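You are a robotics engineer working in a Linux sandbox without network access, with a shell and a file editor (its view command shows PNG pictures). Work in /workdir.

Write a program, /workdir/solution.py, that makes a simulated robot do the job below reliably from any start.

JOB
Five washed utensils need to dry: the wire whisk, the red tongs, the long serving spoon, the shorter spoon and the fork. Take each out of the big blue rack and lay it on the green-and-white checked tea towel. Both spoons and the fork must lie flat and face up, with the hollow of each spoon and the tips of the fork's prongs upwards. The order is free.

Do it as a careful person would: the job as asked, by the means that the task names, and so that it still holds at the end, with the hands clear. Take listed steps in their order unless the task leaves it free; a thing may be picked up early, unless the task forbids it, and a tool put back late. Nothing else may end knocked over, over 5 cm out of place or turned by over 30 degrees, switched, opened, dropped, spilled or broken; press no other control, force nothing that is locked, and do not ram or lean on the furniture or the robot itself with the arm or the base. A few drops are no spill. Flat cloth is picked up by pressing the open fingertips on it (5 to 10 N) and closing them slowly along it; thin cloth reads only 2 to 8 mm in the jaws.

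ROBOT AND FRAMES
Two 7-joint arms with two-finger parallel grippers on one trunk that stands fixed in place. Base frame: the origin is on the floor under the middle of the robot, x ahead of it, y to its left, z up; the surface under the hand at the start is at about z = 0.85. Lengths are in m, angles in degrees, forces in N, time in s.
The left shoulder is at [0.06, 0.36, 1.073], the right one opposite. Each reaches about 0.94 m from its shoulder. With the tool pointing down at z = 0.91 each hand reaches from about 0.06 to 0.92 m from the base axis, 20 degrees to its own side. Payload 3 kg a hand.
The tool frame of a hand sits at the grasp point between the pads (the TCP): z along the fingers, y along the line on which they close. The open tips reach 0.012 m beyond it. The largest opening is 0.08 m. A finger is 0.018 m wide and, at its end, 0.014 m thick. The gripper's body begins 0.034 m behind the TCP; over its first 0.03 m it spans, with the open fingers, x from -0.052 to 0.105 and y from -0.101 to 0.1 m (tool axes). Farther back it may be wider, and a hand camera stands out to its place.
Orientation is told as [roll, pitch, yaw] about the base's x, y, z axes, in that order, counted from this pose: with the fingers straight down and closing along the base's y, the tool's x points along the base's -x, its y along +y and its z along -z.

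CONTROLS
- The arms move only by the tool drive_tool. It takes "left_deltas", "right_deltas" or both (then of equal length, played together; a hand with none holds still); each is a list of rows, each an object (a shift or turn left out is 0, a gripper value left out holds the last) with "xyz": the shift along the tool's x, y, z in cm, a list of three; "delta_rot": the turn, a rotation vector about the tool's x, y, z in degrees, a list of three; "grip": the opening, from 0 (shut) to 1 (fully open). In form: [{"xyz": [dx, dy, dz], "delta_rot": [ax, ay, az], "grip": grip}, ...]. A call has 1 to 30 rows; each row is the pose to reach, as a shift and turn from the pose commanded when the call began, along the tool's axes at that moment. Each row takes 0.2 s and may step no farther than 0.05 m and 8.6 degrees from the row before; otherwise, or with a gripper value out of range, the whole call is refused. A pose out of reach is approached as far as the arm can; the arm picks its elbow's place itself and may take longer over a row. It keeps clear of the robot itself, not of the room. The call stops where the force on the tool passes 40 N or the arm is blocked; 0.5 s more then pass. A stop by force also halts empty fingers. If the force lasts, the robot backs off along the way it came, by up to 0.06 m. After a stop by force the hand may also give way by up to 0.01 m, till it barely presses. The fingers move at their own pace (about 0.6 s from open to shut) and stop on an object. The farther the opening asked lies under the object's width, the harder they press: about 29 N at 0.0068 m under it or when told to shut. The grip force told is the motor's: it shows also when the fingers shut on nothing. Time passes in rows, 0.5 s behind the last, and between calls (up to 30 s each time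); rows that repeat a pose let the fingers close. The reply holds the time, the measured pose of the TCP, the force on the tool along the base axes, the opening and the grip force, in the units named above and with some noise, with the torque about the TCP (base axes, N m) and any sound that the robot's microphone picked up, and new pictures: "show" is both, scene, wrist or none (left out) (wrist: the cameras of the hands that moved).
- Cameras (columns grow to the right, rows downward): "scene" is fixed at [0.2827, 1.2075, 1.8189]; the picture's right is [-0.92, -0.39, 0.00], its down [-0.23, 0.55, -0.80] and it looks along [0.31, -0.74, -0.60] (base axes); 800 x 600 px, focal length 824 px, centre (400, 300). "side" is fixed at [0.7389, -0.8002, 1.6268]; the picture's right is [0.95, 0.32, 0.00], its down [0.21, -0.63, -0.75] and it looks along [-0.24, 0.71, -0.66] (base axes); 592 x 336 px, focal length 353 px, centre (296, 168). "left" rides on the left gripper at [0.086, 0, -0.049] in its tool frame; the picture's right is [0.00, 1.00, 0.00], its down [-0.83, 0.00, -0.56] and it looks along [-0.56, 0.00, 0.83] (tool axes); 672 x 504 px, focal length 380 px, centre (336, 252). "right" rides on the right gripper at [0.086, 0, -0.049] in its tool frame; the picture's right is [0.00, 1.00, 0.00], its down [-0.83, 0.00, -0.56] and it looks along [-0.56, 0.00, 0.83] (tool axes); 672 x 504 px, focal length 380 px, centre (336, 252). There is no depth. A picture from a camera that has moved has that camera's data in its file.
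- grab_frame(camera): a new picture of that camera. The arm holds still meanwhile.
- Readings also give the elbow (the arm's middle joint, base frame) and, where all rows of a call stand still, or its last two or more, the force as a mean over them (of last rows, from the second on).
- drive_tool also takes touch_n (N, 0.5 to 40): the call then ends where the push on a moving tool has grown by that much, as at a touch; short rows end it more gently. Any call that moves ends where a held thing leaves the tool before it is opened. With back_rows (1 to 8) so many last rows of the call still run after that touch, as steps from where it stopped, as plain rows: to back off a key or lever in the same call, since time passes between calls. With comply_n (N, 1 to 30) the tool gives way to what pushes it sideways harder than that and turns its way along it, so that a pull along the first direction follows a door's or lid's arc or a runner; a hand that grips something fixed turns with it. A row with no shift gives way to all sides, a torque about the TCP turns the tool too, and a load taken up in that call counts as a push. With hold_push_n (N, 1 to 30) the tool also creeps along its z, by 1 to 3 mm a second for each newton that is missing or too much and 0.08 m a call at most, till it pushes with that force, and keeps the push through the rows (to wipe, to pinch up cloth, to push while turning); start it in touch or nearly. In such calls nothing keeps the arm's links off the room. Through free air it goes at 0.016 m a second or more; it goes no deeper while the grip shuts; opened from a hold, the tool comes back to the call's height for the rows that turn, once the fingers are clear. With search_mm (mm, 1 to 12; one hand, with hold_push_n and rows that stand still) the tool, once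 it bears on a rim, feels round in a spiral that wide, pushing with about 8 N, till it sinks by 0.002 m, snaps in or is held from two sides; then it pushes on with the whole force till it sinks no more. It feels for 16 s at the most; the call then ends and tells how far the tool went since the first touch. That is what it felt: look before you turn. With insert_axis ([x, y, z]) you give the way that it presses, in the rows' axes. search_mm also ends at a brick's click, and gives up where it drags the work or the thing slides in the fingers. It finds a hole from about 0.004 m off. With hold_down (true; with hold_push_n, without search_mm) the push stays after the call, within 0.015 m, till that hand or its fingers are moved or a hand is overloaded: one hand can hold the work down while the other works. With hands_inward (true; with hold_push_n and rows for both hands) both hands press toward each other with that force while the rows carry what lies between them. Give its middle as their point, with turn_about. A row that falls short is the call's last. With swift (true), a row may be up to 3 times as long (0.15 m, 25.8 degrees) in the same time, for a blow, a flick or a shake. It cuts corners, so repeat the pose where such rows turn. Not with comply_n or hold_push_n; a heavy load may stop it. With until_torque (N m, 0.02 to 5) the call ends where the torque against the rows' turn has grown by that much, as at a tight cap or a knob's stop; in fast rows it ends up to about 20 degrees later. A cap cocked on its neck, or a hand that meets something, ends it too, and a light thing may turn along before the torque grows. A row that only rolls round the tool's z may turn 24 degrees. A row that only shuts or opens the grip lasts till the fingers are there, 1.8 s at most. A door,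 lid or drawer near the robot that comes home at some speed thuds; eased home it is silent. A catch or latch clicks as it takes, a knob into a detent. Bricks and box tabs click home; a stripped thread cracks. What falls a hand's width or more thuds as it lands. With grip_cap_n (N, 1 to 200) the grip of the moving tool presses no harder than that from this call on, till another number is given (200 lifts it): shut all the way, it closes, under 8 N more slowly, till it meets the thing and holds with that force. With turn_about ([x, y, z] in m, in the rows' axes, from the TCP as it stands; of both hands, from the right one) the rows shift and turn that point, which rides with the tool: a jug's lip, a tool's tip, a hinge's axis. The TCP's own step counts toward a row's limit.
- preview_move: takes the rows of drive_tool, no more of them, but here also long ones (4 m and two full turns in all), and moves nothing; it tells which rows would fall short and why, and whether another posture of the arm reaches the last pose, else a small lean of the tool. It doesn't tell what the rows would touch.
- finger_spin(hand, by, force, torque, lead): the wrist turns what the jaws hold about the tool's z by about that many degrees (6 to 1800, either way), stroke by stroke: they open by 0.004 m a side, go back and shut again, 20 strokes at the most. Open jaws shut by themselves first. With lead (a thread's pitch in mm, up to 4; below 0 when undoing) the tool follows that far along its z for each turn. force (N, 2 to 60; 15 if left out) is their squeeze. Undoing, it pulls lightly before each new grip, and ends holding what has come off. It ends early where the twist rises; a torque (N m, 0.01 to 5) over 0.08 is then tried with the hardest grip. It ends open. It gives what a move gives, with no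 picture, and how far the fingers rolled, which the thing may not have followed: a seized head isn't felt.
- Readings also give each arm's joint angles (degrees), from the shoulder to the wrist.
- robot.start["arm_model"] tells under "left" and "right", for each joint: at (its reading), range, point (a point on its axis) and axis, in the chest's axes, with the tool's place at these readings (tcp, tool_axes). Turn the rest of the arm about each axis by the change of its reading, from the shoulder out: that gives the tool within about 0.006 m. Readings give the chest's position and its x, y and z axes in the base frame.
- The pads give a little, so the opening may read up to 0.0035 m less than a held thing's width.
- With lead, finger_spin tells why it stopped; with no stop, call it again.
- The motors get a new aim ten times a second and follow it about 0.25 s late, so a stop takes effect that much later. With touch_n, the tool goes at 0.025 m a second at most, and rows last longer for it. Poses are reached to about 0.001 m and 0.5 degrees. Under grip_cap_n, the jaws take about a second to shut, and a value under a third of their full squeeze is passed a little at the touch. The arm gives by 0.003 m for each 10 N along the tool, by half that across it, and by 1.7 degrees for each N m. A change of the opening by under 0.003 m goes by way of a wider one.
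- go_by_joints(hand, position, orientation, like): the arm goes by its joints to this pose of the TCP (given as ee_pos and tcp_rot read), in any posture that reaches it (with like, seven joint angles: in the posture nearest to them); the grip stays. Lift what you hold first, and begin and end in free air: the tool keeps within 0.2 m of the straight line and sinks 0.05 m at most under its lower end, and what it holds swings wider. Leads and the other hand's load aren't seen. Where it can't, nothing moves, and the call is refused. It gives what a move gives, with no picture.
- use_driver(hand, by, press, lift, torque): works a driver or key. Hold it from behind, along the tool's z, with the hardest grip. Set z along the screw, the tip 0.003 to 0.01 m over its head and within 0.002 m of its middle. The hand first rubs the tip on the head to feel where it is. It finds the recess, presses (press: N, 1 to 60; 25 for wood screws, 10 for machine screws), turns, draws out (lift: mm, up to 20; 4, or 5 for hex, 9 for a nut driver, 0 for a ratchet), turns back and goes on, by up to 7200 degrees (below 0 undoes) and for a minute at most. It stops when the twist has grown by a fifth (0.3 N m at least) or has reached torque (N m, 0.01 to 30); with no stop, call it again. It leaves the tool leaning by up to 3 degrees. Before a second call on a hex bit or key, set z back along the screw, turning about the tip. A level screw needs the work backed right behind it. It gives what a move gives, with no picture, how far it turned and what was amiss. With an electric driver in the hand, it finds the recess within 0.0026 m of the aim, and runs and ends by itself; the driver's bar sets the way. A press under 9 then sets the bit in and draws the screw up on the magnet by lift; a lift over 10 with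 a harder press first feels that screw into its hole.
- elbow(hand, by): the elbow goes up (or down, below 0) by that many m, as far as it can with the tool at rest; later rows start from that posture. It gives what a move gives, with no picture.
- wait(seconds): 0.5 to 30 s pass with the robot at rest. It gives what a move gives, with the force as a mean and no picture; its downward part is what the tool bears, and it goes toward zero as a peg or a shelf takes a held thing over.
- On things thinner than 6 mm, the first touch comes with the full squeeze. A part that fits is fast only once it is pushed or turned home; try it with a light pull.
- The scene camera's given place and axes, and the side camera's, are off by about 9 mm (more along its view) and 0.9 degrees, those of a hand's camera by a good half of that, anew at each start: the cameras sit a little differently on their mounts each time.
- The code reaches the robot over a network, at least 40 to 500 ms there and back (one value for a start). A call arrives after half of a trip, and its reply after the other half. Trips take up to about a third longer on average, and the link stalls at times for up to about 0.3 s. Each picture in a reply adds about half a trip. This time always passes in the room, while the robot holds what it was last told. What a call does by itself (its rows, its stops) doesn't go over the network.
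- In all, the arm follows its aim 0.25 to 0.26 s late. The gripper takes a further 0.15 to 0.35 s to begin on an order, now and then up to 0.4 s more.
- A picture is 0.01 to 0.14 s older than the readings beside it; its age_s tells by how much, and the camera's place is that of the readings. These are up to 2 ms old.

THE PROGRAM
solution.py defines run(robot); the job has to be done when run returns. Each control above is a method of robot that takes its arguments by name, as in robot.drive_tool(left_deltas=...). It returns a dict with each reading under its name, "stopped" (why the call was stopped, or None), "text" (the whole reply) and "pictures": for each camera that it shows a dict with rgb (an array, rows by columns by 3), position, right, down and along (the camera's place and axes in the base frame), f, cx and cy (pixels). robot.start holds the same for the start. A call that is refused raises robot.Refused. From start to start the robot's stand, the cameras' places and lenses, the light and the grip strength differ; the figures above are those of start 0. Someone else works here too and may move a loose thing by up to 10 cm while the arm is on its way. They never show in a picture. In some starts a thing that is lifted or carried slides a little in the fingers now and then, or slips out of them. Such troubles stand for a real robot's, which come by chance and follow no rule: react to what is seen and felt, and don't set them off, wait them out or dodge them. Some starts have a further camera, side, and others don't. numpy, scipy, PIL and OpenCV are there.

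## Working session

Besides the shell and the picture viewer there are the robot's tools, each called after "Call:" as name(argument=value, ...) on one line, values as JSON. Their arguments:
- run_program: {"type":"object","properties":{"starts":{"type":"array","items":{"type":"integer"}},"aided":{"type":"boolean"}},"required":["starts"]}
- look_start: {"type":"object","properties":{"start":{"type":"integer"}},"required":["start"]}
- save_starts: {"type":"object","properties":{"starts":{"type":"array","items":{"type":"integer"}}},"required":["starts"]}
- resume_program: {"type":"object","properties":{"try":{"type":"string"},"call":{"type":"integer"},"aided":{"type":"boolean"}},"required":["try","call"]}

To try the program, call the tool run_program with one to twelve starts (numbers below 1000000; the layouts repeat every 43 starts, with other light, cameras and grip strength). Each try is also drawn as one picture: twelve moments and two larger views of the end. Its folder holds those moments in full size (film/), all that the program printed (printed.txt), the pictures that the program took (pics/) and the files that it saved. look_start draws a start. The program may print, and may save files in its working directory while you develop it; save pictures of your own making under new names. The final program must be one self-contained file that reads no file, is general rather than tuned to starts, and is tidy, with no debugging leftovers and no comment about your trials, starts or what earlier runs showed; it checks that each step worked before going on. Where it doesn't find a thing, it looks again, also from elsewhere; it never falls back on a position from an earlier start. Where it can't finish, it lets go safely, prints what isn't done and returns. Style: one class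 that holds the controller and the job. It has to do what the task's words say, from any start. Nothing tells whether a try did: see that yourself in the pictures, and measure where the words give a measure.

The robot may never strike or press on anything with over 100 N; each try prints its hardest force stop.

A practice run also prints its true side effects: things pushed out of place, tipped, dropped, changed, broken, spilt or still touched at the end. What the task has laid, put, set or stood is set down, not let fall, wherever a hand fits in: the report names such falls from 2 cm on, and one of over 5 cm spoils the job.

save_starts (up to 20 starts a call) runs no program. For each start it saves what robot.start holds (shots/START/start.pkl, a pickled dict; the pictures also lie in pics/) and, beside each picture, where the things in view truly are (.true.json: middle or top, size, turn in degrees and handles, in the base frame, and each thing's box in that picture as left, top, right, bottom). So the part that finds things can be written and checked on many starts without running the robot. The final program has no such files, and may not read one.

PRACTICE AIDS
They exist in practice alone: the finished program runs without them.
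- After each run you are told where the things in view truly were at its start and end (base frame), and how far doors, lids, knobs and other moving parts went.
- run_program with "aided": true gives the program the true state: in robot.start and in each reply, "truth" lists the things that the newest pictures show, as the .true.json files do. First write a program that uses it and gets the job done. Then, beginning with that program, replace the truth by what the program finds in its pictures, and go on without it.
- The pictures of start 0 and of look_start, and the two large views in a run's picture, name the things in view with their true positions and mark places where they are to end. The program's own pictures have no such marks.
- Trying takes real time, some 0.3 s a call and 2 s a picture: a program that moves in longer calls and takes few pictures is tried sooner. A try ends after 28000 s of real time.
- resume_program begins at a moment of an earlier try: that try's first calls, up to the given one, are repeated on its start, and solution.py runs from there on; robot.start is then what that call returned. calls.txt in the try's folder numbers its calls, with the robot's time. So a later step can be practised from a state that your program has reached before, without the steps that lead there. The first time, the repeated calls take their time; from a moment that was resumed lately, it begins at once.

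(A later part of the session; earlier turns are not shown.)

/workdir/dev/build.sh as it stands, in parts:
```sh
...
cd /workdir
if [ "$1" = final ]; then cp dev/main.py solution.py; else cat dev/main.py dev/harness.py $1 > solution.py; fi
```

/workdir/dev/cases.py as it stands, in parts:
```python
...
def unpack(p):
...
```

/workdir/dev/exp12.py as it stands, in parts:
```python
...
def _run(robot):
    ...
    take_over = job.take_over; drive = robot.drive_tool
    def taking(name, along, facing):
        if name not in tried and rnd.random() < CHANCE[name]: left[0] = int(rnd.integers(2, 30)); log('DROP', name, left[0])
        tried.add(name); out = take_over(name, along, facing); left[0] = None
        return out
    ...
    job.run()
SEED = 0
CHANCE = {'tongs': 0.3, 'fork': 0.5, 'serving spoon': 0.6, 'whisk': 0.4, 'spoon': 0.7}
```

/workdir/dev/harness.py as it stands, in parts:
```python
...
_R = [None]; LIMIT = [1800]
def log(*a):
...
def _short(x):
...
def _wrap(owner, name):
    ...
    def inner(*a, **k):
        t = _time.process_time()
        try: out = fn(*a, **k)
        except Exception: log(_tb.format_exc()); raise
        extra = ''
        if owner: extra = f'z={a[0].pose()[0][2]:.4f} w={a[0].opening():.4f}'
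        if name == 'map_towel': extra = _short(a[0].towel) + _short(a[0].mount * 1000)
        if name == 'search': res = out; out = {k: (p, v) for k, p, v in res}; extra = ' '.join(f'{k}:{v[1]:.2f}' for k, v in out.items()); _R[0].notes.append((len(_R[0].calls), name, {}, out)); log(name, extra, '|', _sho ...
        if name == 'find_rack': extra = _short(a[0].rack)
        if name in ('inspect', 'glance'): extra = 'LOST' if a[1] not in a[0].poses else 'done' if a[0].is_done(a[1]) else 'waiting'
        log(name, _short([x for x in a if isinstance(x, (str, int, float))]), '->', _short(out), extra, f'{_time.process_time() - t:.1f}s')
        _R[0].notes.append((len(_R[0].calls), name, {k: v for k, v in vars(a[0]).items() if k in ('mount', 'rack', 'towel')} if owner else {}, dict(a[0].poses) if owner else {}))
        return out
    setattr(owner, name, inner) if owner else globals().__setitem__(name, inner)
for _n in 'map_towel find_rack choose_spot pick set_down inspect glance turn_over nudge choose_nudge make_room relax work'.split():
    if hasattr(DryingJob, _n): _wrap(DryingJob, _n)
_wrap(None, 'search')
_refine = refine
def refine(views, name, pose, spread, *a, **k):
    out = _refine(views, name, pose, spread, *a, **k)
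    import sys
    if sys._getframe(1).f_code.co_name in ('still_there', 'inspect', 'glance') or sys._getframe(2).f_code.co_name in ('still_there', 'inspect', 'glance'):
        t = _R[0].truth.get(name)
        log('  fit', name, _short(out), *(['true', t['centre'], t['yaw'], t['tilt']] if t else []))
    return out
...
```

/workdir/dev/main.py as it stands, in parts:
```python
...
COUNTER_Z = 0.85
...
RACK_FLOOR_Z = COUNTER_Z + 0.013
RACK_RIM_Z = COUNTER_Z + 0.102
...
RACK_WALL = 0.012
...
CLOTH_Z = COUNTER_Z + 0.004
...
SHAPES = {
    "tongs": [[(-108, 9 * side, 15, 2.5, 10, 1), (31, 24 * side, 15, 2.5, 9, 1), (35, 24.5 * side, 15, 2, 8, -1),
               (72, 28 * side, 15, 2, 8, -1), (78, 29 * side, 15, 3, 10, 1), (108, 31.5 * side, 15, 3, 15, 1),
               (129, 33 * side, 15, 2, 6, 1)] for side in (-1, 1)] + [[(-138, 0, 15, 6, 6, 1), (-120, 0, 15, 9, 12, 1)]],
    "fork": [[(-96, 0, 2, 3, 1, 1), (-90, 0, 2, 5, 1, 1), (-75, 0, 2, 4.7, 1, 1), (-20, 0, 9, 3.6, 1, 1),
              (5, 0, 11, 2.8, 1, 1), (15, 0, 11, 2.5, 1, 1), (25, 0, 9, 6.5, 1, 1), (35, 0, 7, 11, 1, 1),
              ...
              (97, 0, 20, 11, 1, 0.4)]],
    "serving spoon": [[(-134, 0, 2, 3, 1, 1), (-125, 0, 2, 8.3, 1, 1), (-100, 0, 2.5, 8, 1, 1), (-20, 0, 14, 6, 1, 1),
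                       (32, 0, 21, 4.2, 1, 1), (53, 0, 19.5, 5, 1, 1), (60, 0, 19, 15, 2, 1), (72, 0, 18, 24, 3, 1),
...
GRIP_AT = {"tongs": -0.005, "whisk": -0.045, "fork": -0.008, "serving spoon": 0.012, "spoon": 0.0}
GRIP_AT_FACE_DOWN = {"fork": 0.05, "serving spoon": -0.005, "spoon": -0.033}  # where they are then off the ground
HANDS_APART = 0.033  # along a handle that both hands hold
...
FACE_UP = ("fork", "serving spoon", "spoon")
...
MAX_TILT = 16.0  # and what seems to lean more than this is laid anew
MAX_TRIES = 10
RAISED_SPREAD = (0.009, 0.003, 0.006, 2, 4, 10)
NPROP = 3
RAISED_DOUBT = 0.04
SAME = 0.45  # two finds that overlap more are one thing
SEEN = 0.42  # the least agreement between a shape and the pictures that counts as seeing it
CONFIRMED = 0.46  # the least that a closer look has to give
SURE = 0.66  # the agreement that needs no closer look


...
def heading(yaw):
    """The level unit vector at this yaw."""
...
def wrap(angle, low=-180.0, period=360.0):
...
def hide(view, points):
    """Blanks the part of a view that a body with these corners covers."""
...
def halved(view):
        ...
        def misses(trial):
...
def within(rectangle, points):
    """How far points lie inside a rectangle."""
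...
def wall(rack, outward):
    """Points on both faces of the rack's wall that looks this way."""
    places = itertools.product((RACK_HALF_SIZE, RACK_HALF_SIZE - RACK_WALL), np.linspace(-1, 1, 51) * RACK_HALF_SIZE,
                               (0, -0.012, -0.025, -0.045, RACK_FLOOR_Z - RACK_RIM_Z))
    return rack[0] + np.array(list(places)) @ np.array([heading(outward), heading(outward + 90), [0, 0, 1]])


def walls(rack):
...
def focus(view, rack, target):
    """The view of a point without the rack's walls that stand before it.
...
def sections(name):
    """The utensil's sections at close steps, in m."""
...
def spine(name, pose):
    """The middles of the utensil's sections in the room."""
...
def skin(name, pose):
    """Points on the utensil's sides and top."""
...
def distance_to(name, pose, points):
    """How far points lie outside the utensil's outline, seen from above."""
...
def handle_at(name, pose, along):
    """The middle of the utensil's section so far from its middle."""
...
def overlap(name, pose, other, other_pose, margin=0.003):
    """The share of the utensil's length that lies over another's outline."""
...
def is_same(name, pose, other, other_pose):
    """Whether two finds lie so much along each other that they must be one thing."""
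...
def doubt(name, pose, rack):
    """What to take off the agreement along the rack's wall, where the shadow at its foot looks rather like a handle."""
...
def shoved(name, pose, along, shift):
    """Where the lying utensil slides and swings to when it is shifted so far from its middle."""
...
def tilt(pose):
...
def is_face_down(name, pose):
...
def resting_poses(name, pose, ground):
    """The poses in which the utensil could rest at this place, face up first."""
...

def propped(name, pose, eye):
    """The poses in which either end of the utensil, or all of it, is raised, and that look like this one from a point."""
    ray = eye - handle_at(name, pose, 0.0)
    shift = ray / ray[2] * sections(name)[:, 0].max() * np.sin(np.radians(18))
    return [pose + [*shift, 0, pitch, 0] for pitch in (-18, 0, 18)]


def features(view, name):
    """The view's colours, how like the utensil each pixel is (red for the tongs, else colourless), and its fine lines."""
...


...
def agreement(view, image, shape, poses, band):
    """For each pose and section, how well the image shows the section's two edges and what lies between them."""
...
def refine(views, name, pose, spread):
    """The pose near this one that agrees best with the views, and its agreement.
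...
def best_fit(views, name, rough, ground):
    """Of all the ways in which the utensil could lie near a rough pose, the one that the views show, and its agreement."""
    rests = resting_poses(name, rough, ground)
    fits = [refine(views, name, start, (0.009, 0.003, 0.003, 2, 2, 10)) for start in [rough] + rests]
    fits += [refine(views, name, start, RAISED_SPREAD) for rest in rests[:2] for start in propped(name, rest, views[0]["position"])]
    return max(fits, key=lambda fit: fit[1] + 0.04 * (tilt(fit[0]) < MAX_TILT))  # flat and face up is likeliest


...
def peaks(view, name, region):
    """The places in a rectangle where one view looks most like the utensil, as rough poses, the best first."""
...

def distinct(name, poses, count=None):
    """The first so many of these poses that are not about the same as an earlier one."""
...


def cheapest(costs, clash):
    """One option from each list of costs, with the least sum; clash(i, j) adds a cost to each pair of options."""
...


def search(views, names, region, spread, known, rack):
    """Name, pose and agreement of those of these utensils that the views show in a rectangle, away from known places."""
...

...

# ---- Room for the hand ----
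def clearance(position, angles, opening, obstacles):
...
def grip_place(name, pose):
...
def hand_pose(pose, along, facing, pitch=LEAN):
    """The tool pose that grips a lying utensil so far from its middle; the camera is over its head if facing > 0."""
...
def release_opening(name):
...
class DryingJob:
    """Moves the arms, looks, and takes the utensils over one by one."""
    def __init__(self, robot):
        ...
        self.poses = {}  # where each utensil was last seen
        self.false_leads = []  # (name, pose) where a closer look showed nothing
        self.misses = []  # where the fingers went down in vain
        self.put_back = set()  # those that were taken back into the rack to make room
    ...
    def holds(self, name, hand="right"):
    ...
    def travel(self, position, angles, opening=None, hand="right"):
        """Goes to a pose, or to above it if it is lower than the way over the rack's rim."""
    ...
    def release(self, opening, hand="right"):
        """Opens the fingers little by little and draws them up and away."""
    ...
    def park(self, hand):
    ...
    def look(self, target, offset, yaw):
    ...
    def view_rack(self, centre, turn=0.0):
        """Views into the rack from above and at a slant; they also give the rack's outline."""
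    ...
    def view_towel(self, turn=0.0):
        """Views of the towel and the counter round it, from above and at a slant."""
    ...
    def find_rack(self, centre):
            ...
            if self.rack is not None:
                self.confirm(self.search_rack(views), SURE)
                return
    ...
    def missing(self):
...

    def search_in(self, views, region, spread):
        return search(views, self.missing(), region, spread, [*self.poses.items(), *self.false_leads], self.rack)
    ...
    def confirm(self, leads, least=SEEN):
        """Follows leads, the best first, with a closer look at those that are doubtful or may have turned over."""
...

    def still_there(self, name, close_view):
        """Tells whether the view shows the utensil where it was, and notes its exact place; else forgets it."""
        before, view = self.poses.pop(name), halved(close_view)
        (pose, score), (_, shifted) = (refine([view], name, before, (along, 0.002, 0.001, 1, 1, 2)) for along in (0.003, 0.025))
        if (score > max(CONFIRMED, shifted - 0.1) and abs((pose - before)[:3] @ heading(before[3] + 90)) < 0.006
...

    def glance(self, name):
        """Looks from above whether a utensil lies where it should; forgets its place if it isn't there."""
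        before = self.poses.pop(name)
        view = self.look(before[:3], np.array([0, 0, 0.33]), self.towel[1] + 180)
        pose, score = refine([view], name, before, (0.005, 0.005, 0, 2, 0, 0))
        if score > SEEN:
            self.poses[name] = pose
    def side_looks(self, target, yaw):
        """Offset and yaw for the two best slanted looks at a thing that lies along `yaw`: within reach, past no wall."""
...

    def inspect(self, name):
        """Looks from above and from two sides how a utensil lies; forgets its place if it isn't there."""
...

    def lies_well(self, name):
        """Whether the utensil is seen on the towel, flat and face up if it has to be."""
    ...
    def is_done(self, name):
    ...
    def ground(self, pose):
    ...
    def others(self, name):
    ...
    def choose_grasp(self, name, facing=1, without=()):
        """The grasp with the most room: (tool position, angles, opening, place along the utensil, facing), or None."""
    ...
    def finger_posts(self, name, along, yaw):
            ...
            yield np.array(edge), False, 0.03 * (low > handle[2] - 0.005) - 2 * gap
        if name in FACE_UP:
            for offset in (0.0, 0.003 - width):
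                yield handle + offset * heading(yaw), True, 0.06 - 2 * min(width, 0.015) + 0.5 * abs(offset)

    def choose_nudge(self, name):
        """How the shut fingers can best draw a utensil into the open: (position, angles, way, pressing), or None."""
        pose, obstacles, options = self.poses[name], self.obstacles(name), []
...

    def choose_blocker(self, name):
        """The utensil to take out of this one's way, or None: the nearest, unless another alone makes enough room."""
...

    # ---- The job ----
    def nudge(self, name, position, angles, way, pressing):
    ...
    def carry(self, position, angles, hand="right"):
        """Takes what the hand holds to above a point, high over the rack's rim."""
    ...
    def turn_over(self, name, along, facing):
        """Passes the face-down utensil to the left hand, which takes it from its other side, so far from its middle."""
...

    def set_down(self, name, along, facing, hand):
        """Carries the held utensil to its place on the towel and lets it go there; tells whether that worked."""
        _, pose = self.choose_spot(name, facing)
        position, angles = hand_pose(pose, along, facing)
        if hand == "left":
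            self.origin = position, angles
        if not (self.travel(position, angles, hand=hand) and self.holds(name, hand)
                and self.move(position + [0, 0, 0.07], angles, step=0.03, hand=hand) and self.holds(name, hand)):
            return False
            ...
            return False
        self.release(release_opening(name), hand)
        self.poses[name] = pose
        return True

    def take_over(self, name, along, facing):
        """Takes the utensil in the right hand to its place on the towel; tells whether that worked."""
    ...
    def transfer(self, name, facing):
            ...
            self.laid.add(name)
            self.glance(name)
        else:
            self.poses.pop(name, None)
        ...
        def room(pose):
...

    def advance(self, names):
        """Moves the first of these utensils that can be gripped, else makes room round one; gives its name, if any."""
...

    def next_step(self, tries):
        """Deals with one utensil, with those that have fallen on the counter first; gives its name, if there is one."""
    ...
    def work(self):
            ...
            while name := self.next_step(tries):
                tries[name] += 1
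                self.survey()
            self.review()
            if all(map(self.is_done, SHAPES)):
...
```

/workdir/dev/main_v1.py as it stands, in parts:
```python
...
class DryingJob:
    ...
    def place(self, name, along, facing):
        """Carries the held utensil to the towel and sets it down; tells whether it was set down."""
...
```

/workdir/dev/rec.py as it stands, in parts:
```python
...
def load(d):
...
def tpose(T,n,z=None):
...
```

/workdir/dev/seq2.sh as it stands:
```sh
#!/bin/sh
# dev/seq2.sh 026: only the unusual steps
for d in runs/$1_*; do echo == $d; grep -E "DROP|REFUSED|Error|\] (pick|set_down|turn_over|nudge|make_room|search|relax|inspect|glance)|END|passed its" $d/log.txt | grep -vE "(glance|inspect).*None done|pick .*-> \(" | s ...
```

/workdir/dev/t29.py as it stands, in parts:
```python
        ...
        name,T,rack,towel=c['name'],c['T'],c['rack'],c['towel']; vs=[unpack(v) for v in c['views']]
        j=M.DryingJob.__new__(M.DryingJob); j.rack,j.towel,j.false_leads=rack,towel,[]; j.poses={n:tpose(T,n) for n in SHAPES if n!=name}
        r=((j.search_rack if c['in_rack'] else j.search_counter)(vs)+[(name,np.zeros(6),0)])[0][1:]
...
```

```bash
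cd /workdir; cat > dev/t36.py <<'E'
# dead ends of the planner after made-up falls: t36.py module count
import sys,time,pickle,importlib; sys.path.insert(0,'dev')
M=importlib.import_module(sys.argv[1]); globals().update({k:v for k,v in vars(M).items() if k[0]!='_'})
np.set_printoptions(precision=3,suppress=True,linewidth=200)
LAY=[{'whisk':(0.01,-0.144,186),'fork':(-0.025,-0.097,186),'tongs':(-0.005,0.012,6),'spoon':(-0.05,0.11,186),'serving spoon':(-0.023,0.153,6)},
{'whisk':(0.012,-0.139,186),'serving spoon':(0.002,-0.087,6),'tongs':(-0.005,0.012,6),'fork':(-0.05,0.113,186),'spoon':(-0.05,0.147,6)},
{'serving spoon':(0.006,-0.139,6),'spoon':(-0.024,-0.096,186),'tongs':(-0.005,0.012,6),'fork':(0.016,0.125,186),'whisk':(-0.018,0.158,186)}]
HOME={'fork':-0.14,'spoon':-0.07,'serving spoon':0,'tongs':0.07,'whisk':0.14}
class Job(DryingJob):
    def __init__(s): s.poses={}; s.misses=[]; s.put_back=set(); s.laid=set(); s.story=[]
    def put(s,n,p,k=0): s.poses[n]=resting_poses(n,p,s.ground(p))[k]
    def slot(s,n): x,y,a=s.lay[n]; s.put(n,np.array([*s.towel[0]+[x,y,0],a,0,0])); s.laid.add(n)
    def choose_spot(s,n,facing=None): return 1,None
    def transfer(s,n,f): s.story.append('T'+n[:2]); s.slot(n)
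    def nudge(s,n,position,angles,way,pressing):
        s.story.append(('P' if pressing else 'N')+n[:2]); s.misses.append(position); p=s.poses[n]; along=(position-p[:3])@heading(p[3])
        for _ in range(round(way/0.01)-1 or 1): p=shoved(n,p,along,-0.01*heading(angles[0]))
        s.poses[n]=p
    def pick(s,n,f): s.story.append('R'+n[:2]); s.laid.discard(n); s.held=s.choose_grasp(n,f)[3:]; return s.held
    def let_go(s,n): p,a=s.origin; yaw=a[0]-90-90*s.held[1]; s.back=(n,np.array([*p-s.held[0]*heading(yaw),yaw,0,0]))
    def make_room(s,n,*a):
        s.back=None; DryingJob.make_room(s,n,*a)
        if s.back: s.put(*s.back)
rnd=np.random.default_rng(1); bad=0; t0=time.process_time(); stories={}
for i in range(int(sys.argv[2])):
    j=Job(); k=rnd.integers(3); cx,cy=[(0.49,-0.45),(0.54,-0.3),(0.44,-0.5)][k]; j.lay=LAY[k]
    j.rack=(np.array([cx,cy,RACK_RIM_Z]),0.0,np.full(2,0.25)); j.towel=(np.array([cx-0.016,cy+0.5,CLOTH_Z]),6.5,np.array([0.1375,0.1875]))
    order=list(SHAPES); m=rnd.integers(5); name=order[m]
    for n in order[:m]: j.slot(n)
    for n in order[m+1:]: j.put(n,np.array([cx+HOME[n],cy+0.02,0,-90,0,0]))
    while True:
        p=np.array([cx+rnd.normal()*0.04,cy+rnd.uniform(0.1,0.5+max(j.lay[name][1],-0.05)),0,6.5+rnd.normal()*18+180*rnd.integers(2),0,0])
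        j.put(name,p,int(name in FACE_UP and rnd.random()<0.35)); w=within(j.rack,skin(name,j.poses[name]))
        if w.max()<0 or w.min()>RACK_WALL: break
    if any(overlap(name,j.poses[name],*o,0.004)>0.03 for o in j.others(name)): j.poses[name][2]+=0.012
    start=j.poses[name].copy(); tries=dict.fromkeys(SHAPES,0)
    if sys.argv[3:] and str(i) not in sys.argv[3:]: continue
    while not j.is_done(name) and (n:=j.next_step(tries)): tries[n]+=1
    key=' '.join(x[0] for x in j.story[:4]); stories[key]=stories.get(key,0)+1
    if not j.is_done(name) or len(j.story)>5 or sys.argv[3:]: bad+=not j.is_done(name); print(i,k,name,(start-[cx,cy,0,0,0,0]).round(3),' '.join(j.story),'' if j.is_done(name) else 'STUCK',flush=True)
print(bad,'stuck',stories,round(time.process_time()-t0))
E
OMP_NUM_THREADS=1 timeout 560 python3 dev/t36.py main 150; cat /tmp/a.out
```

```text
36 2 tongs [  0.002   0.159   0.875 200.058   0.      0.   ] Tfo Tse Twh Tsp Nto Tto 
42 1 tongs [-0.03   0.189  0.863 -1.958  0.     0.   ] Tfo Tse Twh Tsp Nto Tto 
47 2 spoon [  0.042   0.365   0.882 200.578  -7.    180.   ] Psp Rto Nsp Nsp Rse Tsp 
56 2 tongs [ -0.02    0.166   0.875 204.602   0.      0.   ] Tfo Tse Twh Tsp Nto Tto 
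65 0 tongs [  0.007   0.157   0.875 174.395   0.      0.   ] Tfo Tse Twh Tsp Nto Tto 
84 0 whisk [ -0.002   0.284   0.854 173.332   0.      0.   ] Tsp STUCK
131 0 spoon [ -0.006   0.323   0.87   17.183  -7.    180.   ] Rfo Tfo STUCK
2 stuck {'T': 97, 'N T': 15, '': 10, 'T N T': 5, 'T T N T': 2, 'T T T N': 4, 'R T': 5, 'N N T': 2, 'N N N T': 1, 'T T T T': 4, 'P R N N': 1, 'R R N T': 2, 'R N T': 2} 149
```

```bash
cd /workdir; cat /tmp/a.out; python3 - <<'E'
s=open('dev/main.py').read()
def rep(a,b,n=1):
    global s
    assert s.count(a)==n,(a,s.count(a))
    s=s.replace(a,b)
rep('"spoon": -0.033}','"spoon": -0.043}')
rep('''        if name in FACE_UP:
            for offset in (0.0, 0.003 - width):
                yield handle + offset * heading(yaw), True, 0.06 - 2 * min(width, 0.015) + 0.5 * abs(offset)
''','''        if name in FACE_UP:
            for offset in (0.0, 0.003 - width):
                yield handle + offset * heading(yaw), True, 0.06 - 2 * min(width, 0.015) + 0.5 * abs(offset)
        elif name == "whisk" and along < GRIP_AT[name]:
            yield handle + [0, 0, width], True, 0.06
''')
i=s.index('    def choose_blocker('); j=s.index('    # ---- The job ----')
s=s[:i]+'''    def blockers(self, name):
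        """The utensils that may be in this one's way, the nearest first, unless another alone makes enough room."""
        grip = handle_at(name, self.poses[name], grip_place(name, self.poses[name]))
        options = [(self.choose_grasp(name, without=[other]) is None, gap, other) for other, pose in self.others(name)
                   if (gap := distance_to(other, pose, grip)) < 0.11 and other not in self.put_back]
        return [other for _, _, other in sorted(options)]

'''+s[j:]
i=s.index('    def advance('); j=s.index('    def next_step(')
s=s[:i]+'''    def set_free(self, name):
        """Shifts a utensil that can't be gripped, or one that is in its way; tells whether there was a way to."""
        blockers = self.blockers(name)
        for other in blockers + [name] if self.choose_grasp(name, without=SHAPES) else [name] + blockers:
            if other != name and self.choose_grasp(other):
                self.make_room(other)
                return True
            if nudge := self.choose_nudge(other):
                self.nudge(other, *nudge)
                return True
        return False

    def advance(self, names):
        """Moves the first of these utensils that can be gripped, else makes room round one; gives its name, if any."""
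        for name in names:
            if self.choose_grasp(name):
                self.transfer(name, self.choose_spot(name)[0])
                return name
        for name in names:
            if self.lies_well(name) and not any(overlap(name, self.poses[name], *other, 0.0) for other in self.others(name)):
                self.laid.add(name)  # it has slipped onto the towel, where it can stay
            elif self.set_free(name):
                return name
        return None

'''+s[j:]
open('dev/main.py','w').write(s)
E
OMP_NUM_THREADS=1 timeout 560 python3 dev/t36.py main 300; cat /tmp/a.out
```

```text
35 1 spoon [-0.005  0.412  0.866 -1.384  0.     0.   ] Nse Nse Nse Pse Pwh Pse Rto Nsp Tsp 
36 2 tongs [  0.002   0.159   0.875 200.058   0.      0.   ] Tfo Tse Twh Tsp Nto Tto 
42 1 tongs [-0.03   0.189  0.863 -1.958  0.     0.   ] Tfo Tse Twh Tsp Nto Tto 
56 2 tongs [ -0.02    0.166   0.875 204.602   0.      0.   ] Tfo Tse Twh Tsp Nto Tto 
65 0 tongs [  0.007   0.157   0.875 174.395   0.      0.   ] Tfo Tse Twh Tsp Nto Tto 
131 0 spoon [ -0.006   0.323   0.87   17.183  -7.    180.   ] Nwh Nwh Nsp Nwh STUCK
163 1 spoon [  0.08    0.384   0.866 194.882   0.      0.   ] Nwh Rse Nwh Nwh Nwh Tsp 
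191 1 spoon [  0.006   0.373   0.866 165.992   0.      0.   ] Pwh Nwh Nwh Nse Nwh Nse Rse Rwh Tsp 
192 0 tongs [ -0.018   0.162   0.875 175.972   0.      0.   ] Tfo Tse Twh Tsp Nto Tto 
204 0 tongs [ -0.012   0.192   0.863 -14.521   0.      0.   ] Tfo Tse Twh Tsp STUCK
217 1 spoon [  0.053   0.346   0.866 -21.684   0.      0.   ] Nwh Nwh Nwh Nse Nwh Rse Rwh Tsp 
218 2 tongs [ -0.077   0.184   0.875 -10.897   0.      0.   ] Tfo Tse Twh Tsp Nto Tto 
243 1 spoon [  0.057   0.637   0.882 209.639  -7.    180.   ] Rfo Rto Tto Tfo STUCK
285 0 tongs [0.026 0.152 0.875 2.734 0.    0.   ] Tfo Tse Twh Tsp Nto Tto 
290 2 tongs [ 0.024  0.17   0.875 -8.384  0.     0.   ] Tfo Tse Twh Tsp Nto Tto 
3 stuck {'T': 185, 'N T': 33, 'R T': 10, 'N R T': 8, 'T N T': 10, 'T T N T': 5, 'T T T N': 6, 'N R N T': 1, 'N N T': 3, 'N N N R': 1, 'N N N P': 1, 'T T T T': 9, 'N N R T': 3, 'P N T': 1, 'N N N T': 2, 'R N T': 4, 'N N N N': 3, 'N R R N': 2, '': 3, 'N R R T': 1, 'N R N N': 1, 'R P N N': 1, 'P N N N': 1, 'P R N R': 1, 'N P N N': 1, 'P T': 1, 'R P T': 1, 'R R T T': 1, 'N N R N': 1} 516
main 35 hit, quartiles [0.7  0.76 0.82 0.85] 26_35:553seOt16=0.56 14_16:234seOt17=0.58 14_16:246seOt17=0.62 19_34:201seOt172=0.7 26_39:176seOt1=0.7 15_19:347seOt179=0.72 15_19:251spOt19=0.75 23_30:242spOt178=0.75 541s
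  missed 23_18:251seOt160=0.5 23_18:283seOt160=0.57 26_35:184seOt14=0.67
   13 false 26_35:153foOt0=0.65 26_35:184foOt0=0.62 14_3:164seOt14=0.56 26_22:237spOt0=0.53 26_22:176spOt4=0.53 26_39:206spOt14=0.52 26_22:145spOt4=0.51 26_39:176spOt14=0.5 26_22:281spOt0=0.5 26_22:530whOt72=0.47
```

```bash
cd /workdir; python3 - <<'E'
s=open('dev/main.py').read()
def rep(a,b,n=1):
    global s
    assert s.count(a)==n,(a,s.count(a))
    s=s.replace(a,b)
i=s.index('    def set_free('); j=s.index('    def advance(')
s=s[:i]+'''    def set_free(self, name):
        """Shifts a utensil that can't be gripped, or one that is in its way; tells whether there was a way to."""
        blockers = self.blockers(name)
        movable = next(filter(self.choose_grasp, blockers), None)
        if not (movable and self.choose_grasp(name, without=SHAPES)):
            for other in [name] if movable else [name] + blockers:
                if nudge := self.choose_nudge(other):
                    self.nudge(other, *nudge)
                    return True
        if movable:
            self.make_room(movable)
        return bool(movable)

'''+s[j:]
rep('''            yield handle + [0, 0, width], True, 0.06
''','''            yield handle + [0, 0, width], True, 0.06
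        elif name == "tongs" and width > 0.028:  # between their arms
            yield np.array([*(handle + 0.009 * heading(yaw))[:2], low]), False, 0.03
''')
open('dev/main.py','w').write(s)
E
(OMP_NUM_THREADS=1 timeout 560 python3 dev/t36.py main 300 35 47 84 131 163 191 204 217 > /tmp/b.out 2>&1 &) ; cat > dev/t37.py <<'E'
import sys,glob; sys.path.insert(0,'dev')
from cases import *
np.set_printoptions(precision=3,suppress=True,linewidth=200)
for a in sys.argv[1:]:
    d,k,n=a.split(':'); c=[c for c in pickle.load(open(f'/tmp/cases2/{d}.pkl','rb')) if c['call']==int(k) and c['name'].startswith(n)][0]
    name,T,rack,towel=c['name'],c['T'],c['rack'],c['towel']; vs=[focus(unpack(v),rack,towel[0]) for v in c['views']]
    region=(*towel[:2],towel[2]+0.08)
    for hid in (0,1):
        if hid: [hide(v,walls(rack)) for v in vs]
        for v in vs:
            for i,g in enumerate(distinct(name,peaks(v,name,region),20)):
                if np.linalg.norm(g[:2]-T[name]['centre'][:2])<0.05 and abs(wrap(g[3]-T[name]['yaw']))<15:
                    f=max((refine(vs,name,p,RAISED_SPREAD) for r in resting_poses(name,g,region[0][2])[:2] for p in propped(name,r,v['position'])),key=lambda f:f[1]); print(a,hid,i,g,*f)
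        t=tpose(T,name); t[2]=0.915; t[5]=180; print('  true',[refine(vs,name,t+[0,0,0,0,p,0],RAISED_SPREAD) for p in (-20,20)])
E
OMP_NUM_THREADS=1 python3 dev/t37.py 023_start18:251:se 023_start18:283:se; sleep 45; cat /tmp/b.out
```

```text
023_start18:251:se 0 1 [ 0.503  0.032  0.854 96.     0.     0.   ] [ 0.504  0.033  0.879 95.646 19.75   4.983] 0.6865357474961404
  true [(array([  0.504,   0.038,   0.895,  93.429, -19.162, 181.064]), np.float64(0.6150496755890026)), (array([  0.507,   0.048,   0.911,  96.065,  24.637, 188.165]), np.float64(0.674814969094944))]
023_start18:251:se 1 4 [ 0.503  0.032  0.854 96.     0.     0.   ] [ 0.504  0.033  0.88  95.77  21.739  5.154] 0.7196107286033268
  true [(array([  0.506,   0.038,   0.895,  94.136, -18.528, 185.37 ]), np.float64(0.6006505188909558)), (array([  0.505,   0.043,   0.907,  96.593,  22.57 , 182.809]), np.float64(0.6597695093984023))]
023_start18:283:se 0 4 [  0.528   0.037   0.854 111.      0.      0.   ] [  0.506   0.025   0.879 101.647   8.313  11.222] 0.5925943696066794
  true [(array([  0.507,   0.027,   0.92 ,  97.84 , -10.737, 177.068]), np.float64(0.48338151865908385)), (array([  0.505,   0.048,   0.917,  97.413,  22.507, 181.127]), np.float64(0.6144278123562711))]
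023_start18:283:se 1 8 [  0.528   0.037   0.854 111.      0.      0.   ] [  0.508   0.036   0.877 102.339  10.568   5.044] 0.569835632824216
  true [(array([  0.508,   0.028,   0.918,  98.095, -12.041, 179.742]), np.float64(0.4874768963753443)), (array([  0.508,   0.047,   0.918,  97.264,  22.576, 188.375]), np.float64(0.6323369602928413))]
35 1 spoon [-0.005  0.412  0.866 -1.384  0.     0.   ] Rwh Rto Nsp Tsp 
47 2 spoon [  0.042   0.365   0.882 200.578  -7.    180.   ] Rto Psp Nsp Nsp Nsp Rse Tsp 
84 0 whisk [ -0.002   0.284   0.854 173.332   0.      0.   ] Pwh Nwh Twh 
131 0 spoon [ -0.006   0.323   0.87   17.183  -7.    180.   ] Rfo Nwh Nsp Nsp Nwh Tsp 
163 1 spoon [  0.08    0.384   0.866 194.882   0.      0.   ] Rse Rto Nsp Tsp 
191 1 spoon [  0.006   0.373   0.866 165.992   0.      0.   ] Rse Nsp Psp Tsp 
204 0 tongs [ -0.012   0.192   0.863 -14.521   0.      0.   ] Tfo Tse Twh Tsp Nto Nto Tto 
217 1 spoon [  0.053   0.346   0.866 -21.684   0.      0.   ] Rse Nsp Nsp Rto Nsp Tsp 
0 stuck {'R R N T': 2, 'R P N N': 1, 'P N T': 1, 'R N N N': 1, 'R N P T': 1, 'T T T T': 1, 'R N N R': 1} 59
```

```bash
cd /workdir; python3 - <<'E'
s=open('dev/main.py').read()
def rep(a,b,n=1):
    global s
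    assert s.count(a)==n,(a,s.count(a))
    s=s.replace(a,b)
def between(a,b,new):
    global s
    i=s.index(a); j=s.index(b,i); s=s[:i]+new+s[j:]
rep('''RAISED_SPREAD = (0.009, 0.003, 0.006, 2, 4, 10)
NPROP = 3
RAISED_DOUBT = 0.04
''','')
between('def propped(','def features(','''def propped(name, rough, ground, eye):
    """The poses in which either end of the utensil, or all of it, is raised, and that look like this one from a point."""
    ray = eye - handle_at(name, rough, 0.0)
    shift = ray / ray[2] * sections(name)[:, 0].max() * np.sin(np.radians(18))
    return [rest + [*shift, 0, pitch, 0] for rest in resting_poses(name, rough, ground)[:2] for pitch in (-18, 0, 18)]


''')
between('    rests = resting_poses(name, rough, ground)','    return max(fits, key','''    fits = [refine(views, name, start, CLOSE_SPREAD) for start in [rough, *resting_poses(name, rough, ground)]]
    fits += [refine(views, name, start, PROPPED_SPREAD) for start in propped(name, rough, ground, views[0]["position"])]
''')
rep('''SURE = 0.66  # the agreement that needs no closer look
''','''SURE = 0.66  # the agreement that ends a search
# How far a rough pose may be off: along, across and up, then in yaw, pitch and roll.
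RACK_SPREAD = (0.008, 0.002, 0.001, 2, 0.5, 0)
COUNTER_SPREAD = (0.008, 0.003, 0.004, 2, 2, 5)
CLOSE_SPREAD = (0.009, 0.003, 0.003, 2, 2, 10)
PROPPED_SPREAD = (0.009, 0.003, 0.006, 2, 4, 10)
''')
between('def distinct(','def cheapest(','''def is_near(name, pose, other_pose):
    return abs(wrap(pose[3] - other_pose[3])) < 20 and distance_to(name, other_pose, pose[:3]) < 0.015


def distinct(name, poses, count=None):
    """The first so many of these poses that are not about the same as an earlier one."""
    chosen = []
    for pose in poses:
        if len(chosen) != count and not any(is_near(name, pose, other) for other in chosen):
            chosen.append(pose)
    return chosen


''')
between('def search(','# ---- Room for the hand','''def assign(options):
    """From each utensil's list of (pose, agreement), the likeliest, so that no two are the same thing."""
    names, lists = list(options), [fits + [(None, SEEN)] for fits in options.values()]

    def clash(first, second):
        return np.array([[a is not None and b is not None and is_same(names[first], a, names[second], b)
                          for b, _ in lists[second]] for a, _ in lists[first]], float)

    choice = cheapest([np.array([-score for _, score in fits]) for fits in lists], clash)
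    return [(name, *fits[index]) for name, fits, index in zip(names, lists, choice) if fits[index][0] is not None]


''')
rep('''        self.false_leads = []  # (name, pose) where a closer look showed nothing
''','''        self.hunches = []  # (name, pose, agreement) of the leads that a closer look has left unsure
''')
between('    def search_in(','    def still_there(','''    def is_free(self, name, pose):
        """Whether this isn't where another utensil is known to lie."""
        return not any(is_same(name, pose, *other) for other in self.others(name))

    def candidates(self, name, views, region, spread):
        """Poses in a rectangle where the utensil may lie and that haven't been looked at, each with its agreement."""
        def fit(starts, spread, unlikely):
            fits = (refine(views, name, start, spread) for start in starts)
            return [(pose, score - doubt(name, pose, self.rack) - unlikely) for pose, score in fits
                    if self.is_free(name, pose) and not any(other == name and is_near(name, pose, hunch)
                                                            for other, hunch, _ in self.hunches)]

        cleared = [dict(view, colour=view["colour"].copy()) for view in views]
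        for view, (other, pose) in itertools.product(cleared, self.others("tongs")):  # things can lie in the tongs
            hide(view, skin(other, pose))
        guesses, ground = [distinct(name, peaks(view, name, region), 7) for view in cleared], region[0][2]
        found = fit([pose for rough in distinct(name, itertools.chain(*guesses))
                     for pose in resting_poses(name, rough, ground)], spread, 0.0)
        if all(score < SURE for _, score in found):
            found += fit([pose for view, roughs in zip(views, guesses) for rough in roughs
                          for pose in propped(name, rough, ground, view["position"])], PROPPED_SPREAD, 0.04)
        return found

    def search(self, views, region, spread):
        """Leads to the missing utensils in a rectangle: name, pose and agreement."""
        return assign({name: self.candidates(name, views, region, spread) for name in self.missing()})

    def search_rack(self, views):
        floor = np.array([*self.rack[0][:2], RACK_FLOOR_Z]), self.rack[1], self.rack[2] - RACK_WALL
        return self.search(views, floor, RACK_SPREAD)

    def search_counter(self, views):
        views = [focus(view, self.rack, self.towel[0]) for view in views]
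        for view in views:
            hide(view, walls(self.rack))
        return self.search(views, (*self.towel[:2], self.towel[2] + 0.08), COUNTER_SPREAD)

    def follow(self, leads, least):
        """Follows leads, the best first, with a closer look at those that are doubtful or may have turned over."""
        for name, pose, score in sorted(leads, key=lambda lead: -lead[2]):
            if score >= least and name not in self.poses and self.is_free(name, pose):
                if score < SURE or name in self.lifted or tilt(pose) > MAX_TILT:
                    pose, score = self.examine(name, pose)
                if score < SURE:
                    self.hunches.append((name, pose, score))
                else:
                    self.poses[name] = pose

    def survey(self):
        """Finds the utensils whose place isn't known, in the rack or on the counter; if need be, looks from elsewhere."""
        if self.missing():
            self.poses = {name: pose for name, pose in self.poses.items() if within(self.rack, pose[:3]) < 0}
        for turn in (0.0, 90.0):
            if self.missing():
                in_rack = self.search_rack(self.view_rack(self.rack[0], turn))
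                self.follow(in_rack, SURE)
            if self.missing():
                on_counter = self.search_counter(self.view_towel(turn))
                self.follow(on_counter + [lead for lead in in_rack if lead[2] < SURE], SEEN)
        for name, pose, score in sorted(self.hunches, key=lambda hunch: -hunch[2]):
            if score > CONFIRMED and name not in self.poses and self.is_free(name, pose):
                self.poses[name] = pose

''')
rep('self.confirm(self.search_rack(views), SURE)','self.follow(self.search_rack(views), SURE)')
between('    def inspect(','    def lies_well(','''    def examine(self, name, rough):
        """Looks from above and from two sides how a utensil lies near a rough pose; gives its pose and agreement."""
        head = spine(name, rough)[-20]
        views = [self.look(rough[:3], np.array([0, 0, 0.33]), self.towel[1] + 180)]
        views += [self.look(head, *look) for look in self.side_looks(head, rough[3])]
        pose, score = best_fit([focus(view, self.rack, head) for view in views], name, rough, self.ground(rough))
        return pose, score - doubt(name, pose, self.rack)

    def inspect(self, name):
        """Notes how a utensil lies; forgets its place if it isn't there."""
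        pose, score = self.examine(name, self.poses.pop(name))
        if score > CONFIRMED:
            self.poses[name] = pose

''')
rep('''                tries[name] += 1
''','''                tries[name] += 1
                self.hunches = []
''')
rep('''        before, view = self.poses.pop(name), halved(close_view)
''','''        before = self.poses.pop(name)
        view = halved(focus(close_view, self.rack, before[:3]))
''')
rep('''    def set_down(self, name, along, facing, hand):
        """Carries the held utensil to its place on the towel and lets it go there; tells whether that worked."""
        _, pose = self.choose_spot(name, facing)
        position, angles = hand_pose(pose, along, facing)
        if hand == "left":
            self.origin = position, angles
        if not (self.travel(position, angles, hand=hand) and self.holds(name, hand)
''','''    def set_down(self, name, position, angles, hand):
        """Takes the held utensil to a tool pose on the towel and lets it go there; tells whether that worked."""
        if hand == "left":
            self.origin = position, angles
        if not (self.travel(position, angles, hand=hand) and self.holds(name, hand)
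''')
rep('''        self.release(release_opening(name), hand)
        self.poses[name] = pose
        return True
''','''        self.release(release_opening(name), hand)
        return True
''')
between('    def take_over(','    def make_room(','''    def take_over(self, name, spot, along, facing):
        """Takes the utensil in the right hand to this pose on the towel; tells whether that worked."""
        if is_face_down(name, self.poses[name]):
            along = GRIP_AT[name] if abs(GRIP_AT[name] - along) > HANDS_APART else along + HANDS_APART
            return self.turn_over(name, along, facing) and self.set_down(name, *hand_pose(spot, along, facing), "left")
        position, angles = hand_pose(spot, along, facing)
        way = [self.rack[0], position] if within(self.rack, self.origin[0]) > 0 else [position]
        return (all(self.carry(point, angles) and self.holds(name) for point in way)
                and self.set_down(name, position, angles, "right"))

    def transfer(self, name):
        """Moves one utensil to the towel and looks at the result."""
        facing, spot = self.choose_spot(name)
        hold = self.pick(name, facing)
        if hold and hold[1] != facing:
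            _, spot = self.choose_spot(name, hold[1])
        done = hold and self.take_over(name, spot, *hold)
        self.let_go(name)
        self.park("left")
        self.poses.pop(name, None)
        if done:
            self.laid.add(name)
            self.glance(name, spot)

''')
rep('self.transfer(name, self.choose_spot(name)[0])','self.transfer(name)')
rep('''    def glance(self, name):
        """Looks from above whether a utensil lies where it should; forgets its place if it isn't there."""
        before = self.poses.pop(name)
        view = self.look(before[:3], np.array([0, 0, 0.33]), self.towel[1] + 180)
        pose, score = refine([view], name, before, (0.005, 0.005, 0, 2, 0, 0))
''','''    def glance(self, name, spot):
        """Looks from above whether a utensil lies at this pose, and if so notes its exact place."""
        view = self.look(spot[:3], np.array([0, 0, 0.33]), self.towel[1] + 180)
        pose, score = refine([view], name, spot, (0.005, 0.005, 0, 2, 0, 0))
''')
rep('''                self.glance(name)
''','''                self.glance(name, self.poses.pop(name))
''')
open('dev/main.py','w').write(s)

h=open('dev/harness.py').read()
h=h.replace("_wrap(None, 'search')\n","").replace("inspect glance turn_over","inspect examine search glance turn_over")
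h=h.replace("('still_there', 'inspect', 'glance')","('still_there', 'examine', 'glance')")
h=h.replace("        if name == 'find_rack'","""        if name == 'examine': t = _R[0].truth.get(a[1], {}); log('examine', a[1], f"{out[1]:.2f} tilt {tilt(out[0]):.0f}/{t.get('tilt')}", 'FALSE' if t and np.linalg.norm(out[0][:2] - t['centre'][:2]) > 0.025 else '', '|', _short(a[2]), _short(out[0])); return out
        if name == 'find_rack'""")
open('dev/harness.py','w').write(h)
for f,a,b in (('dev/t29.py','j.rack,j.towel,j.false_leads=rack,towel,[]','j.rack,j.towel,j.false_leads,j.hunches=rack,towel,[],[]'),('dev/t36.py','def transfer(s,n,f)','def transfer(s,n,f=0)'),('dev/exp12.py','def taking(name, along, facing)','def taking(name, *a)'),('dev/exp12.py','take_over(name, along, facing)','take_over(name, *a)'),('dev/exp12.py','SEED = 0','SEED = 1'),('dev/seq2.sh','relax|inspect','relax|examine|inspect')):
    t=open(f).read(); assert a in t,(f,a); open(f,'w').write(t.replace(a,b))
E
sed -i 's/grep -vE "(glance|inspect).\*None done|/grep -vE "(glance|inspect).*None done|examine .* (0.[89]|1.)[0-9]* tilt .\\\/. |/' dev/seq2.sh
cat > dev/t38.py <<'E'
# still_there with and without focus
E
cat dev/t33.py; grep -n "others(\"tongs\")" dev/main.py
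```

```text
import sys; sys.path.insert(0,'dev')
from cases import *
cv2.setNumThreads(1)
C=pickle.load(open('/tmp/cases3.pkl','rb'))
def half(v): return dict(v,colour=cv2.resize(v['colour'],None,fx=0.5,fy=0.5,interpolation=cv2.INTER_AREA),f=v['f']/2,centre=(v['centre']-0.5)/2)
for label,f,ex in (('now',lambda v:v,(0,1,0,0)),('half',half,(0,1,0,0)),('half+z',half,(0.001,1,1,2))):
    stay=[];moved=[]
    for c in C:
        n,b,t=c['name'],c['pose'],c['T'][c['name']]; v=f(unpack(c['view']))
        mid=(lambda s:(s.min(0)+s.max(0))/2)(skin(n,b)); off=np.linalg.norm(b[:2]-t['centre'][:2]); dy=abs(wrap(b[3]-t['yaw']))
        (p,s),(q,u)=(refine([v],n,b,(a,0.002,*ex)) for a in (0.003,0.025))
        side=abs((p-b)[:3]@heading(b[3]+90)); ok=s>max(SEEN,u-0.05) and side<0.006 and abs(p[3]-b[3])<4
        rec=(round(float(s),2),round(float(u),2),int(1000*np.linalg.norm((q-b)[:2])),'ok' if ok else 'NO',f"{c['run'][1:3]}_{c['run'][9:]}:{c['call']}{n[:2]}",int(off*1000),int(dy))
        (moved if off>0.02 or dy>8 else stay).append(rec)
    j=lambda L:'; '.join(' '.join(map(str,r)) for r in L)
    print(label,len(stay),'stay',np.percentile([r[0] for r in stay],[5,25,50]).round(2),'| refused:',j([r for r in stay if r[3]=='NO'])); print('   moved',j(moved),flush=True)
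837:        for view, (other, pose) in itertools.product(cleared, self.others("tongs")):  # things can lie in the tongs
```

```bash
cd /workdir; rm dev/t38.py; cat dev/cases3.py; cat > dev/t33.py <<'E'
import sys,importlib; sys.path.insert(0,'dev')
from cases import *
cv2.setNumThreads(1)
C=pickle.load(open('/tmp/cases3.pkl','rb'))
for mod in sys.argv[1:]:
    M=importlib.import_module(mod); stay=[];moved=[]
    for c in C:
        n,b,t=c['name'],c['pose'],c['T'][c['name']]; off=np.linalg.norm(b[:2]-t['centre'][:2]); dy=abs(wrap(b[3]-t['yaw']))
        j=M.DryingJob.__new__(M.DryingJob); j.poses={n:b}; j.rack=[x[2]['rack'] for x in pickle.load(open('runs/'+c['run']+'/notes.pkl','rb')) if x[2].get('rack') is not None][0]
        ok=j.still_there(n,unpack(c['view']))
        (moved if off>0.02 or dy>8 else stay).append((ok,f"{c['run'][1:3]}_{c['run'][9:]}:{c['call']}{n[:2]}/{int(off*1000)}/{int(dy)}"))
    print(mod,len(stay),'stay; refused',*[t for ok,t in stay if not ok],'|',len(moved),'moved; accepted',*[t for ok,t in moved if ok],flush=True)
E
export OMP_NUM_THREADS=1; (timeout 550 python3 dev/t33.py main_v8 main > /tmp/b.out 2>&1 &); timeout 570 python3 dev/t29.py "not c['in_rack'] and c['here'] and c['run'][:3] in ('023','026','014')" main; cat /tmp/b.out
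```

```text
# cache of the close looks before each pick
import sys,glob,os,re; sys.path.insert(0,'dev')
from cases import *
out=[]
for d in sys.argv[1:]:
    if not os.path.exists(d+'/rec.pkl'): continue
    V,info=views(d); N=pickle.load(open(d+'/notes.pkl','rb')); L=open(d+'/log.txt').read()
    for v in V:
        m=re.search(r'\[%d\]   fit ([a-z ]+) \('%v['call'],L)
        if not m or v['position'][2]>1.03 or not re.search(r'^\[\d+\] (\w+)',L[m.start():],re.M).group(1)=='pick': continue
        name=m.group(1); old=[n[3] for n in N if n[0]<v['call'] and n[1]!='search' and name in n[3]]; srch=[n for n in N if n[0]<v['call'] and name in n[3]][-1]
        pose=srch[3][name][0] if srch[1]=='search' else srch[3][name]
        if name in v['truth']: out.append(dict(run=d[5:],call=v['call'],name=name,pose=pose,T=v['truth'],view=pack(v)))
pickle.dump(out,open('/tmp/cases3.pkl','wb')); print(len(out))
main 21 hit, quartiles [0.62 0.76 0.81 0.84] 26_35:553seOt16=0.56 14_16:234seOt17=0.58 14_16:246seOt17=0.62 26_39:176seOt1=0.7 23_30:242spOt178=0.74 26_22:373seOt4=0.76 26_22:176seOt4=0.78 26_39:206seOt1=0.78 200s
  missed 23_18:251seOt160=0.59 23_18:283seOt160=0.55 26_35:184seOt14=0.67
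   0 false 
main_v8 177 stay; refused | 10 moved; accepted
main 177 stay; refused | 10 moved; accepted
```

```bash
cd /workdir; cp dev/main.py dev/main_v9b.py; sed -i 's/if hid: \[hide(v,walls(rack)) for v in vs\]/if hid: [(hide(v,walls(rack)),hide(v,skin("fork",tpose(T,"fork")))) for v in vs]/' dev/t37.py; OMP_NUM_THREADS=1 python3 dev/t37.py 023_start18:251:se 026_start35:184:se; python3 dev/t34.py 023_start18:251:se 023_start18:283:se
```

```text
023_start18:251:se [ 6.43000e-01 -2.30000e-02  9.16000e-01  1.75817e+02 -2.16430e+01
  1.42133e+02] 0.59 [0.507, 0.044, 0.909] 97.0
023_start18:283:se [  0.558   0.      0.94  189.313  -1.441 141.24 ] 0.55 [0.507, 0.044, 0.909] 97.0Traceback (most recent call last):
  File "/workdir/dev/t37.py", line 13, in <module>
    f=max((refine(vs,name,p,RAISED_SPREAD) for r in resting_poses(name,g,region[0][2])[:2] for p in propped(name,r,v['position'])),key=lambda f:f[1]); print(a,hid,i,g,*f)
  File "/workdir/dev/t37.py", line 13, in <genexpr>
    f=max((refine(vs,name,p,RAISED_SPREAD) for r in resting_poses(name,g,region[0][2])[:2] for p in propped(name,r,v['position'])),key=lambda f:f[1]); print(a,hid,i,g,*f)
                                                                                                    ~~~~~~~^^^^^^^^^^^^^^^^^^^^^^
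TypeError: propped() missing 1 required positional argument: 'eye'
```

View /workdir/dev/v.png

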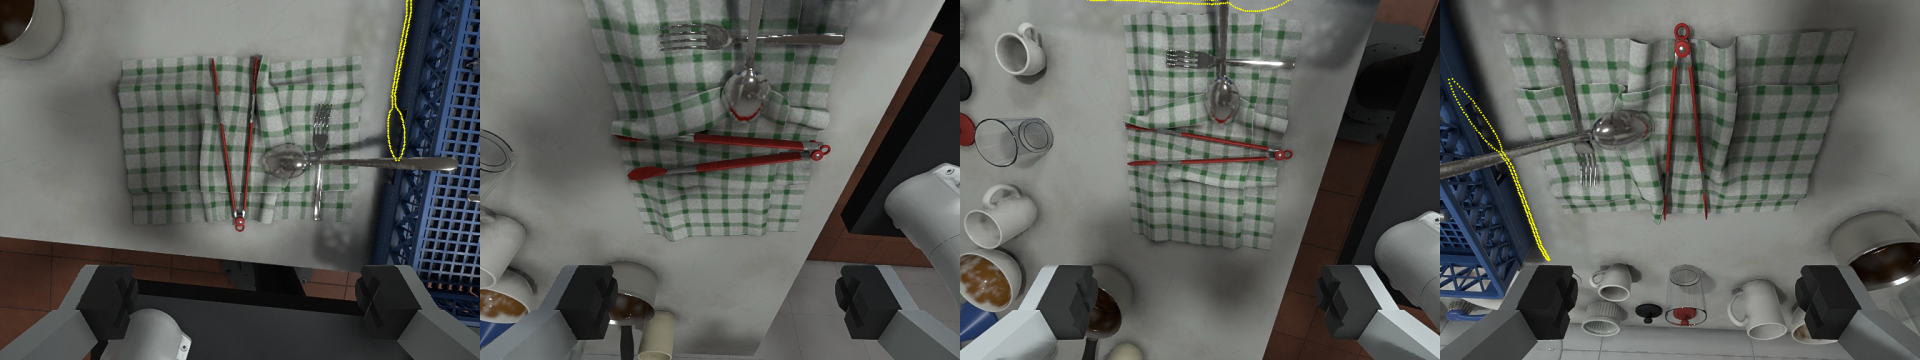

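```bash
cd /workdir; python3 - <<'E'
s=open('dev/main.py').read()
a="(0, -0.012, -0.025, -0.045, RACK_FLOOR_Z - RACK_RIM_Z))"
assert a in s
s=s.replace(a,"(0, -0.012, -0.025, -0.045, RACK_FLOOR_Z - RACK_RIM_Z, COUNTER_Z - RACK_RIM_Z - 0.004))")
open('dev/main.py','w').write(s)
t=open('dev/t37.py').read().replace("RAISED_SPREAD","PROPPED_SPREAD").replace("for r in resting_poses(name,g,region[0][2])[:2] for p in propped(name,r,v['position'])","for p in propped(name,g,region[0][2],v['position'])").replace("for hid in (0,1)","for hid in (1,)")
open('dev/t37.py','w').write(t)
E
export OMP_NUM_THREADS=1; (python3 dev/t37.py 023_start18:251:se 023_start18:283:se > /tmp/b.out 2>&1 &); timeout 570 python3 dev/t29.py "not c['in_rack'] and (c['run'] in ('023_start18','026_start35','014_start16') or c['run']=='026_start39' and c['name']=='spoon')" main; cat /tmp/b.out
```

```text
main 7 hit, quartiles [0.57 0.6  0.79 0.82] 26_35:553seOt16=0.56 14_16:234seOt17=0.58 14_16:246seOt17=0.62 26_35:153seOt14=0.79 26_35:509seOt16=0.81 23_18:155foOt174=0.84 26_35:466seOt14=0.84 300s
  missed 23_18:251seOt160=0.41 23_18:283seOt160=0.59 26_35:184seOt14=0.59
   10 false 26_35:153foOt0=0.65 26_35:184foOt0=0.62 14_16:340spOt177=0.56 26_39:206spOt14=0.55 23_18:337spOt4=0.55 23_18:370spOt4=0.54 14_16:352spOt177=0.53 14_16:298spOt177=0.51 26_39:176spOt14=0.5 14_16:286spOt177=0.5
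  true [(array([  0.506,   0.039,   0.896,  94.302, -15.527, 188.464]), np.float64(0.5754187729536615)), (array([  0.504,   0.045,   0.908,  95.717,  22.011, 181.112]), np.float64(0.6523705146222242))]
  true [(array([  0.507,   0.027,   0.92 ,  97.543, -12.024, 181.246]), np.float64(0.470650209717071)), (array([  0.504,   0.051,   0.919,  96.331,  24.636, 182.483]), np.float64(0.6238033866315562))]
```

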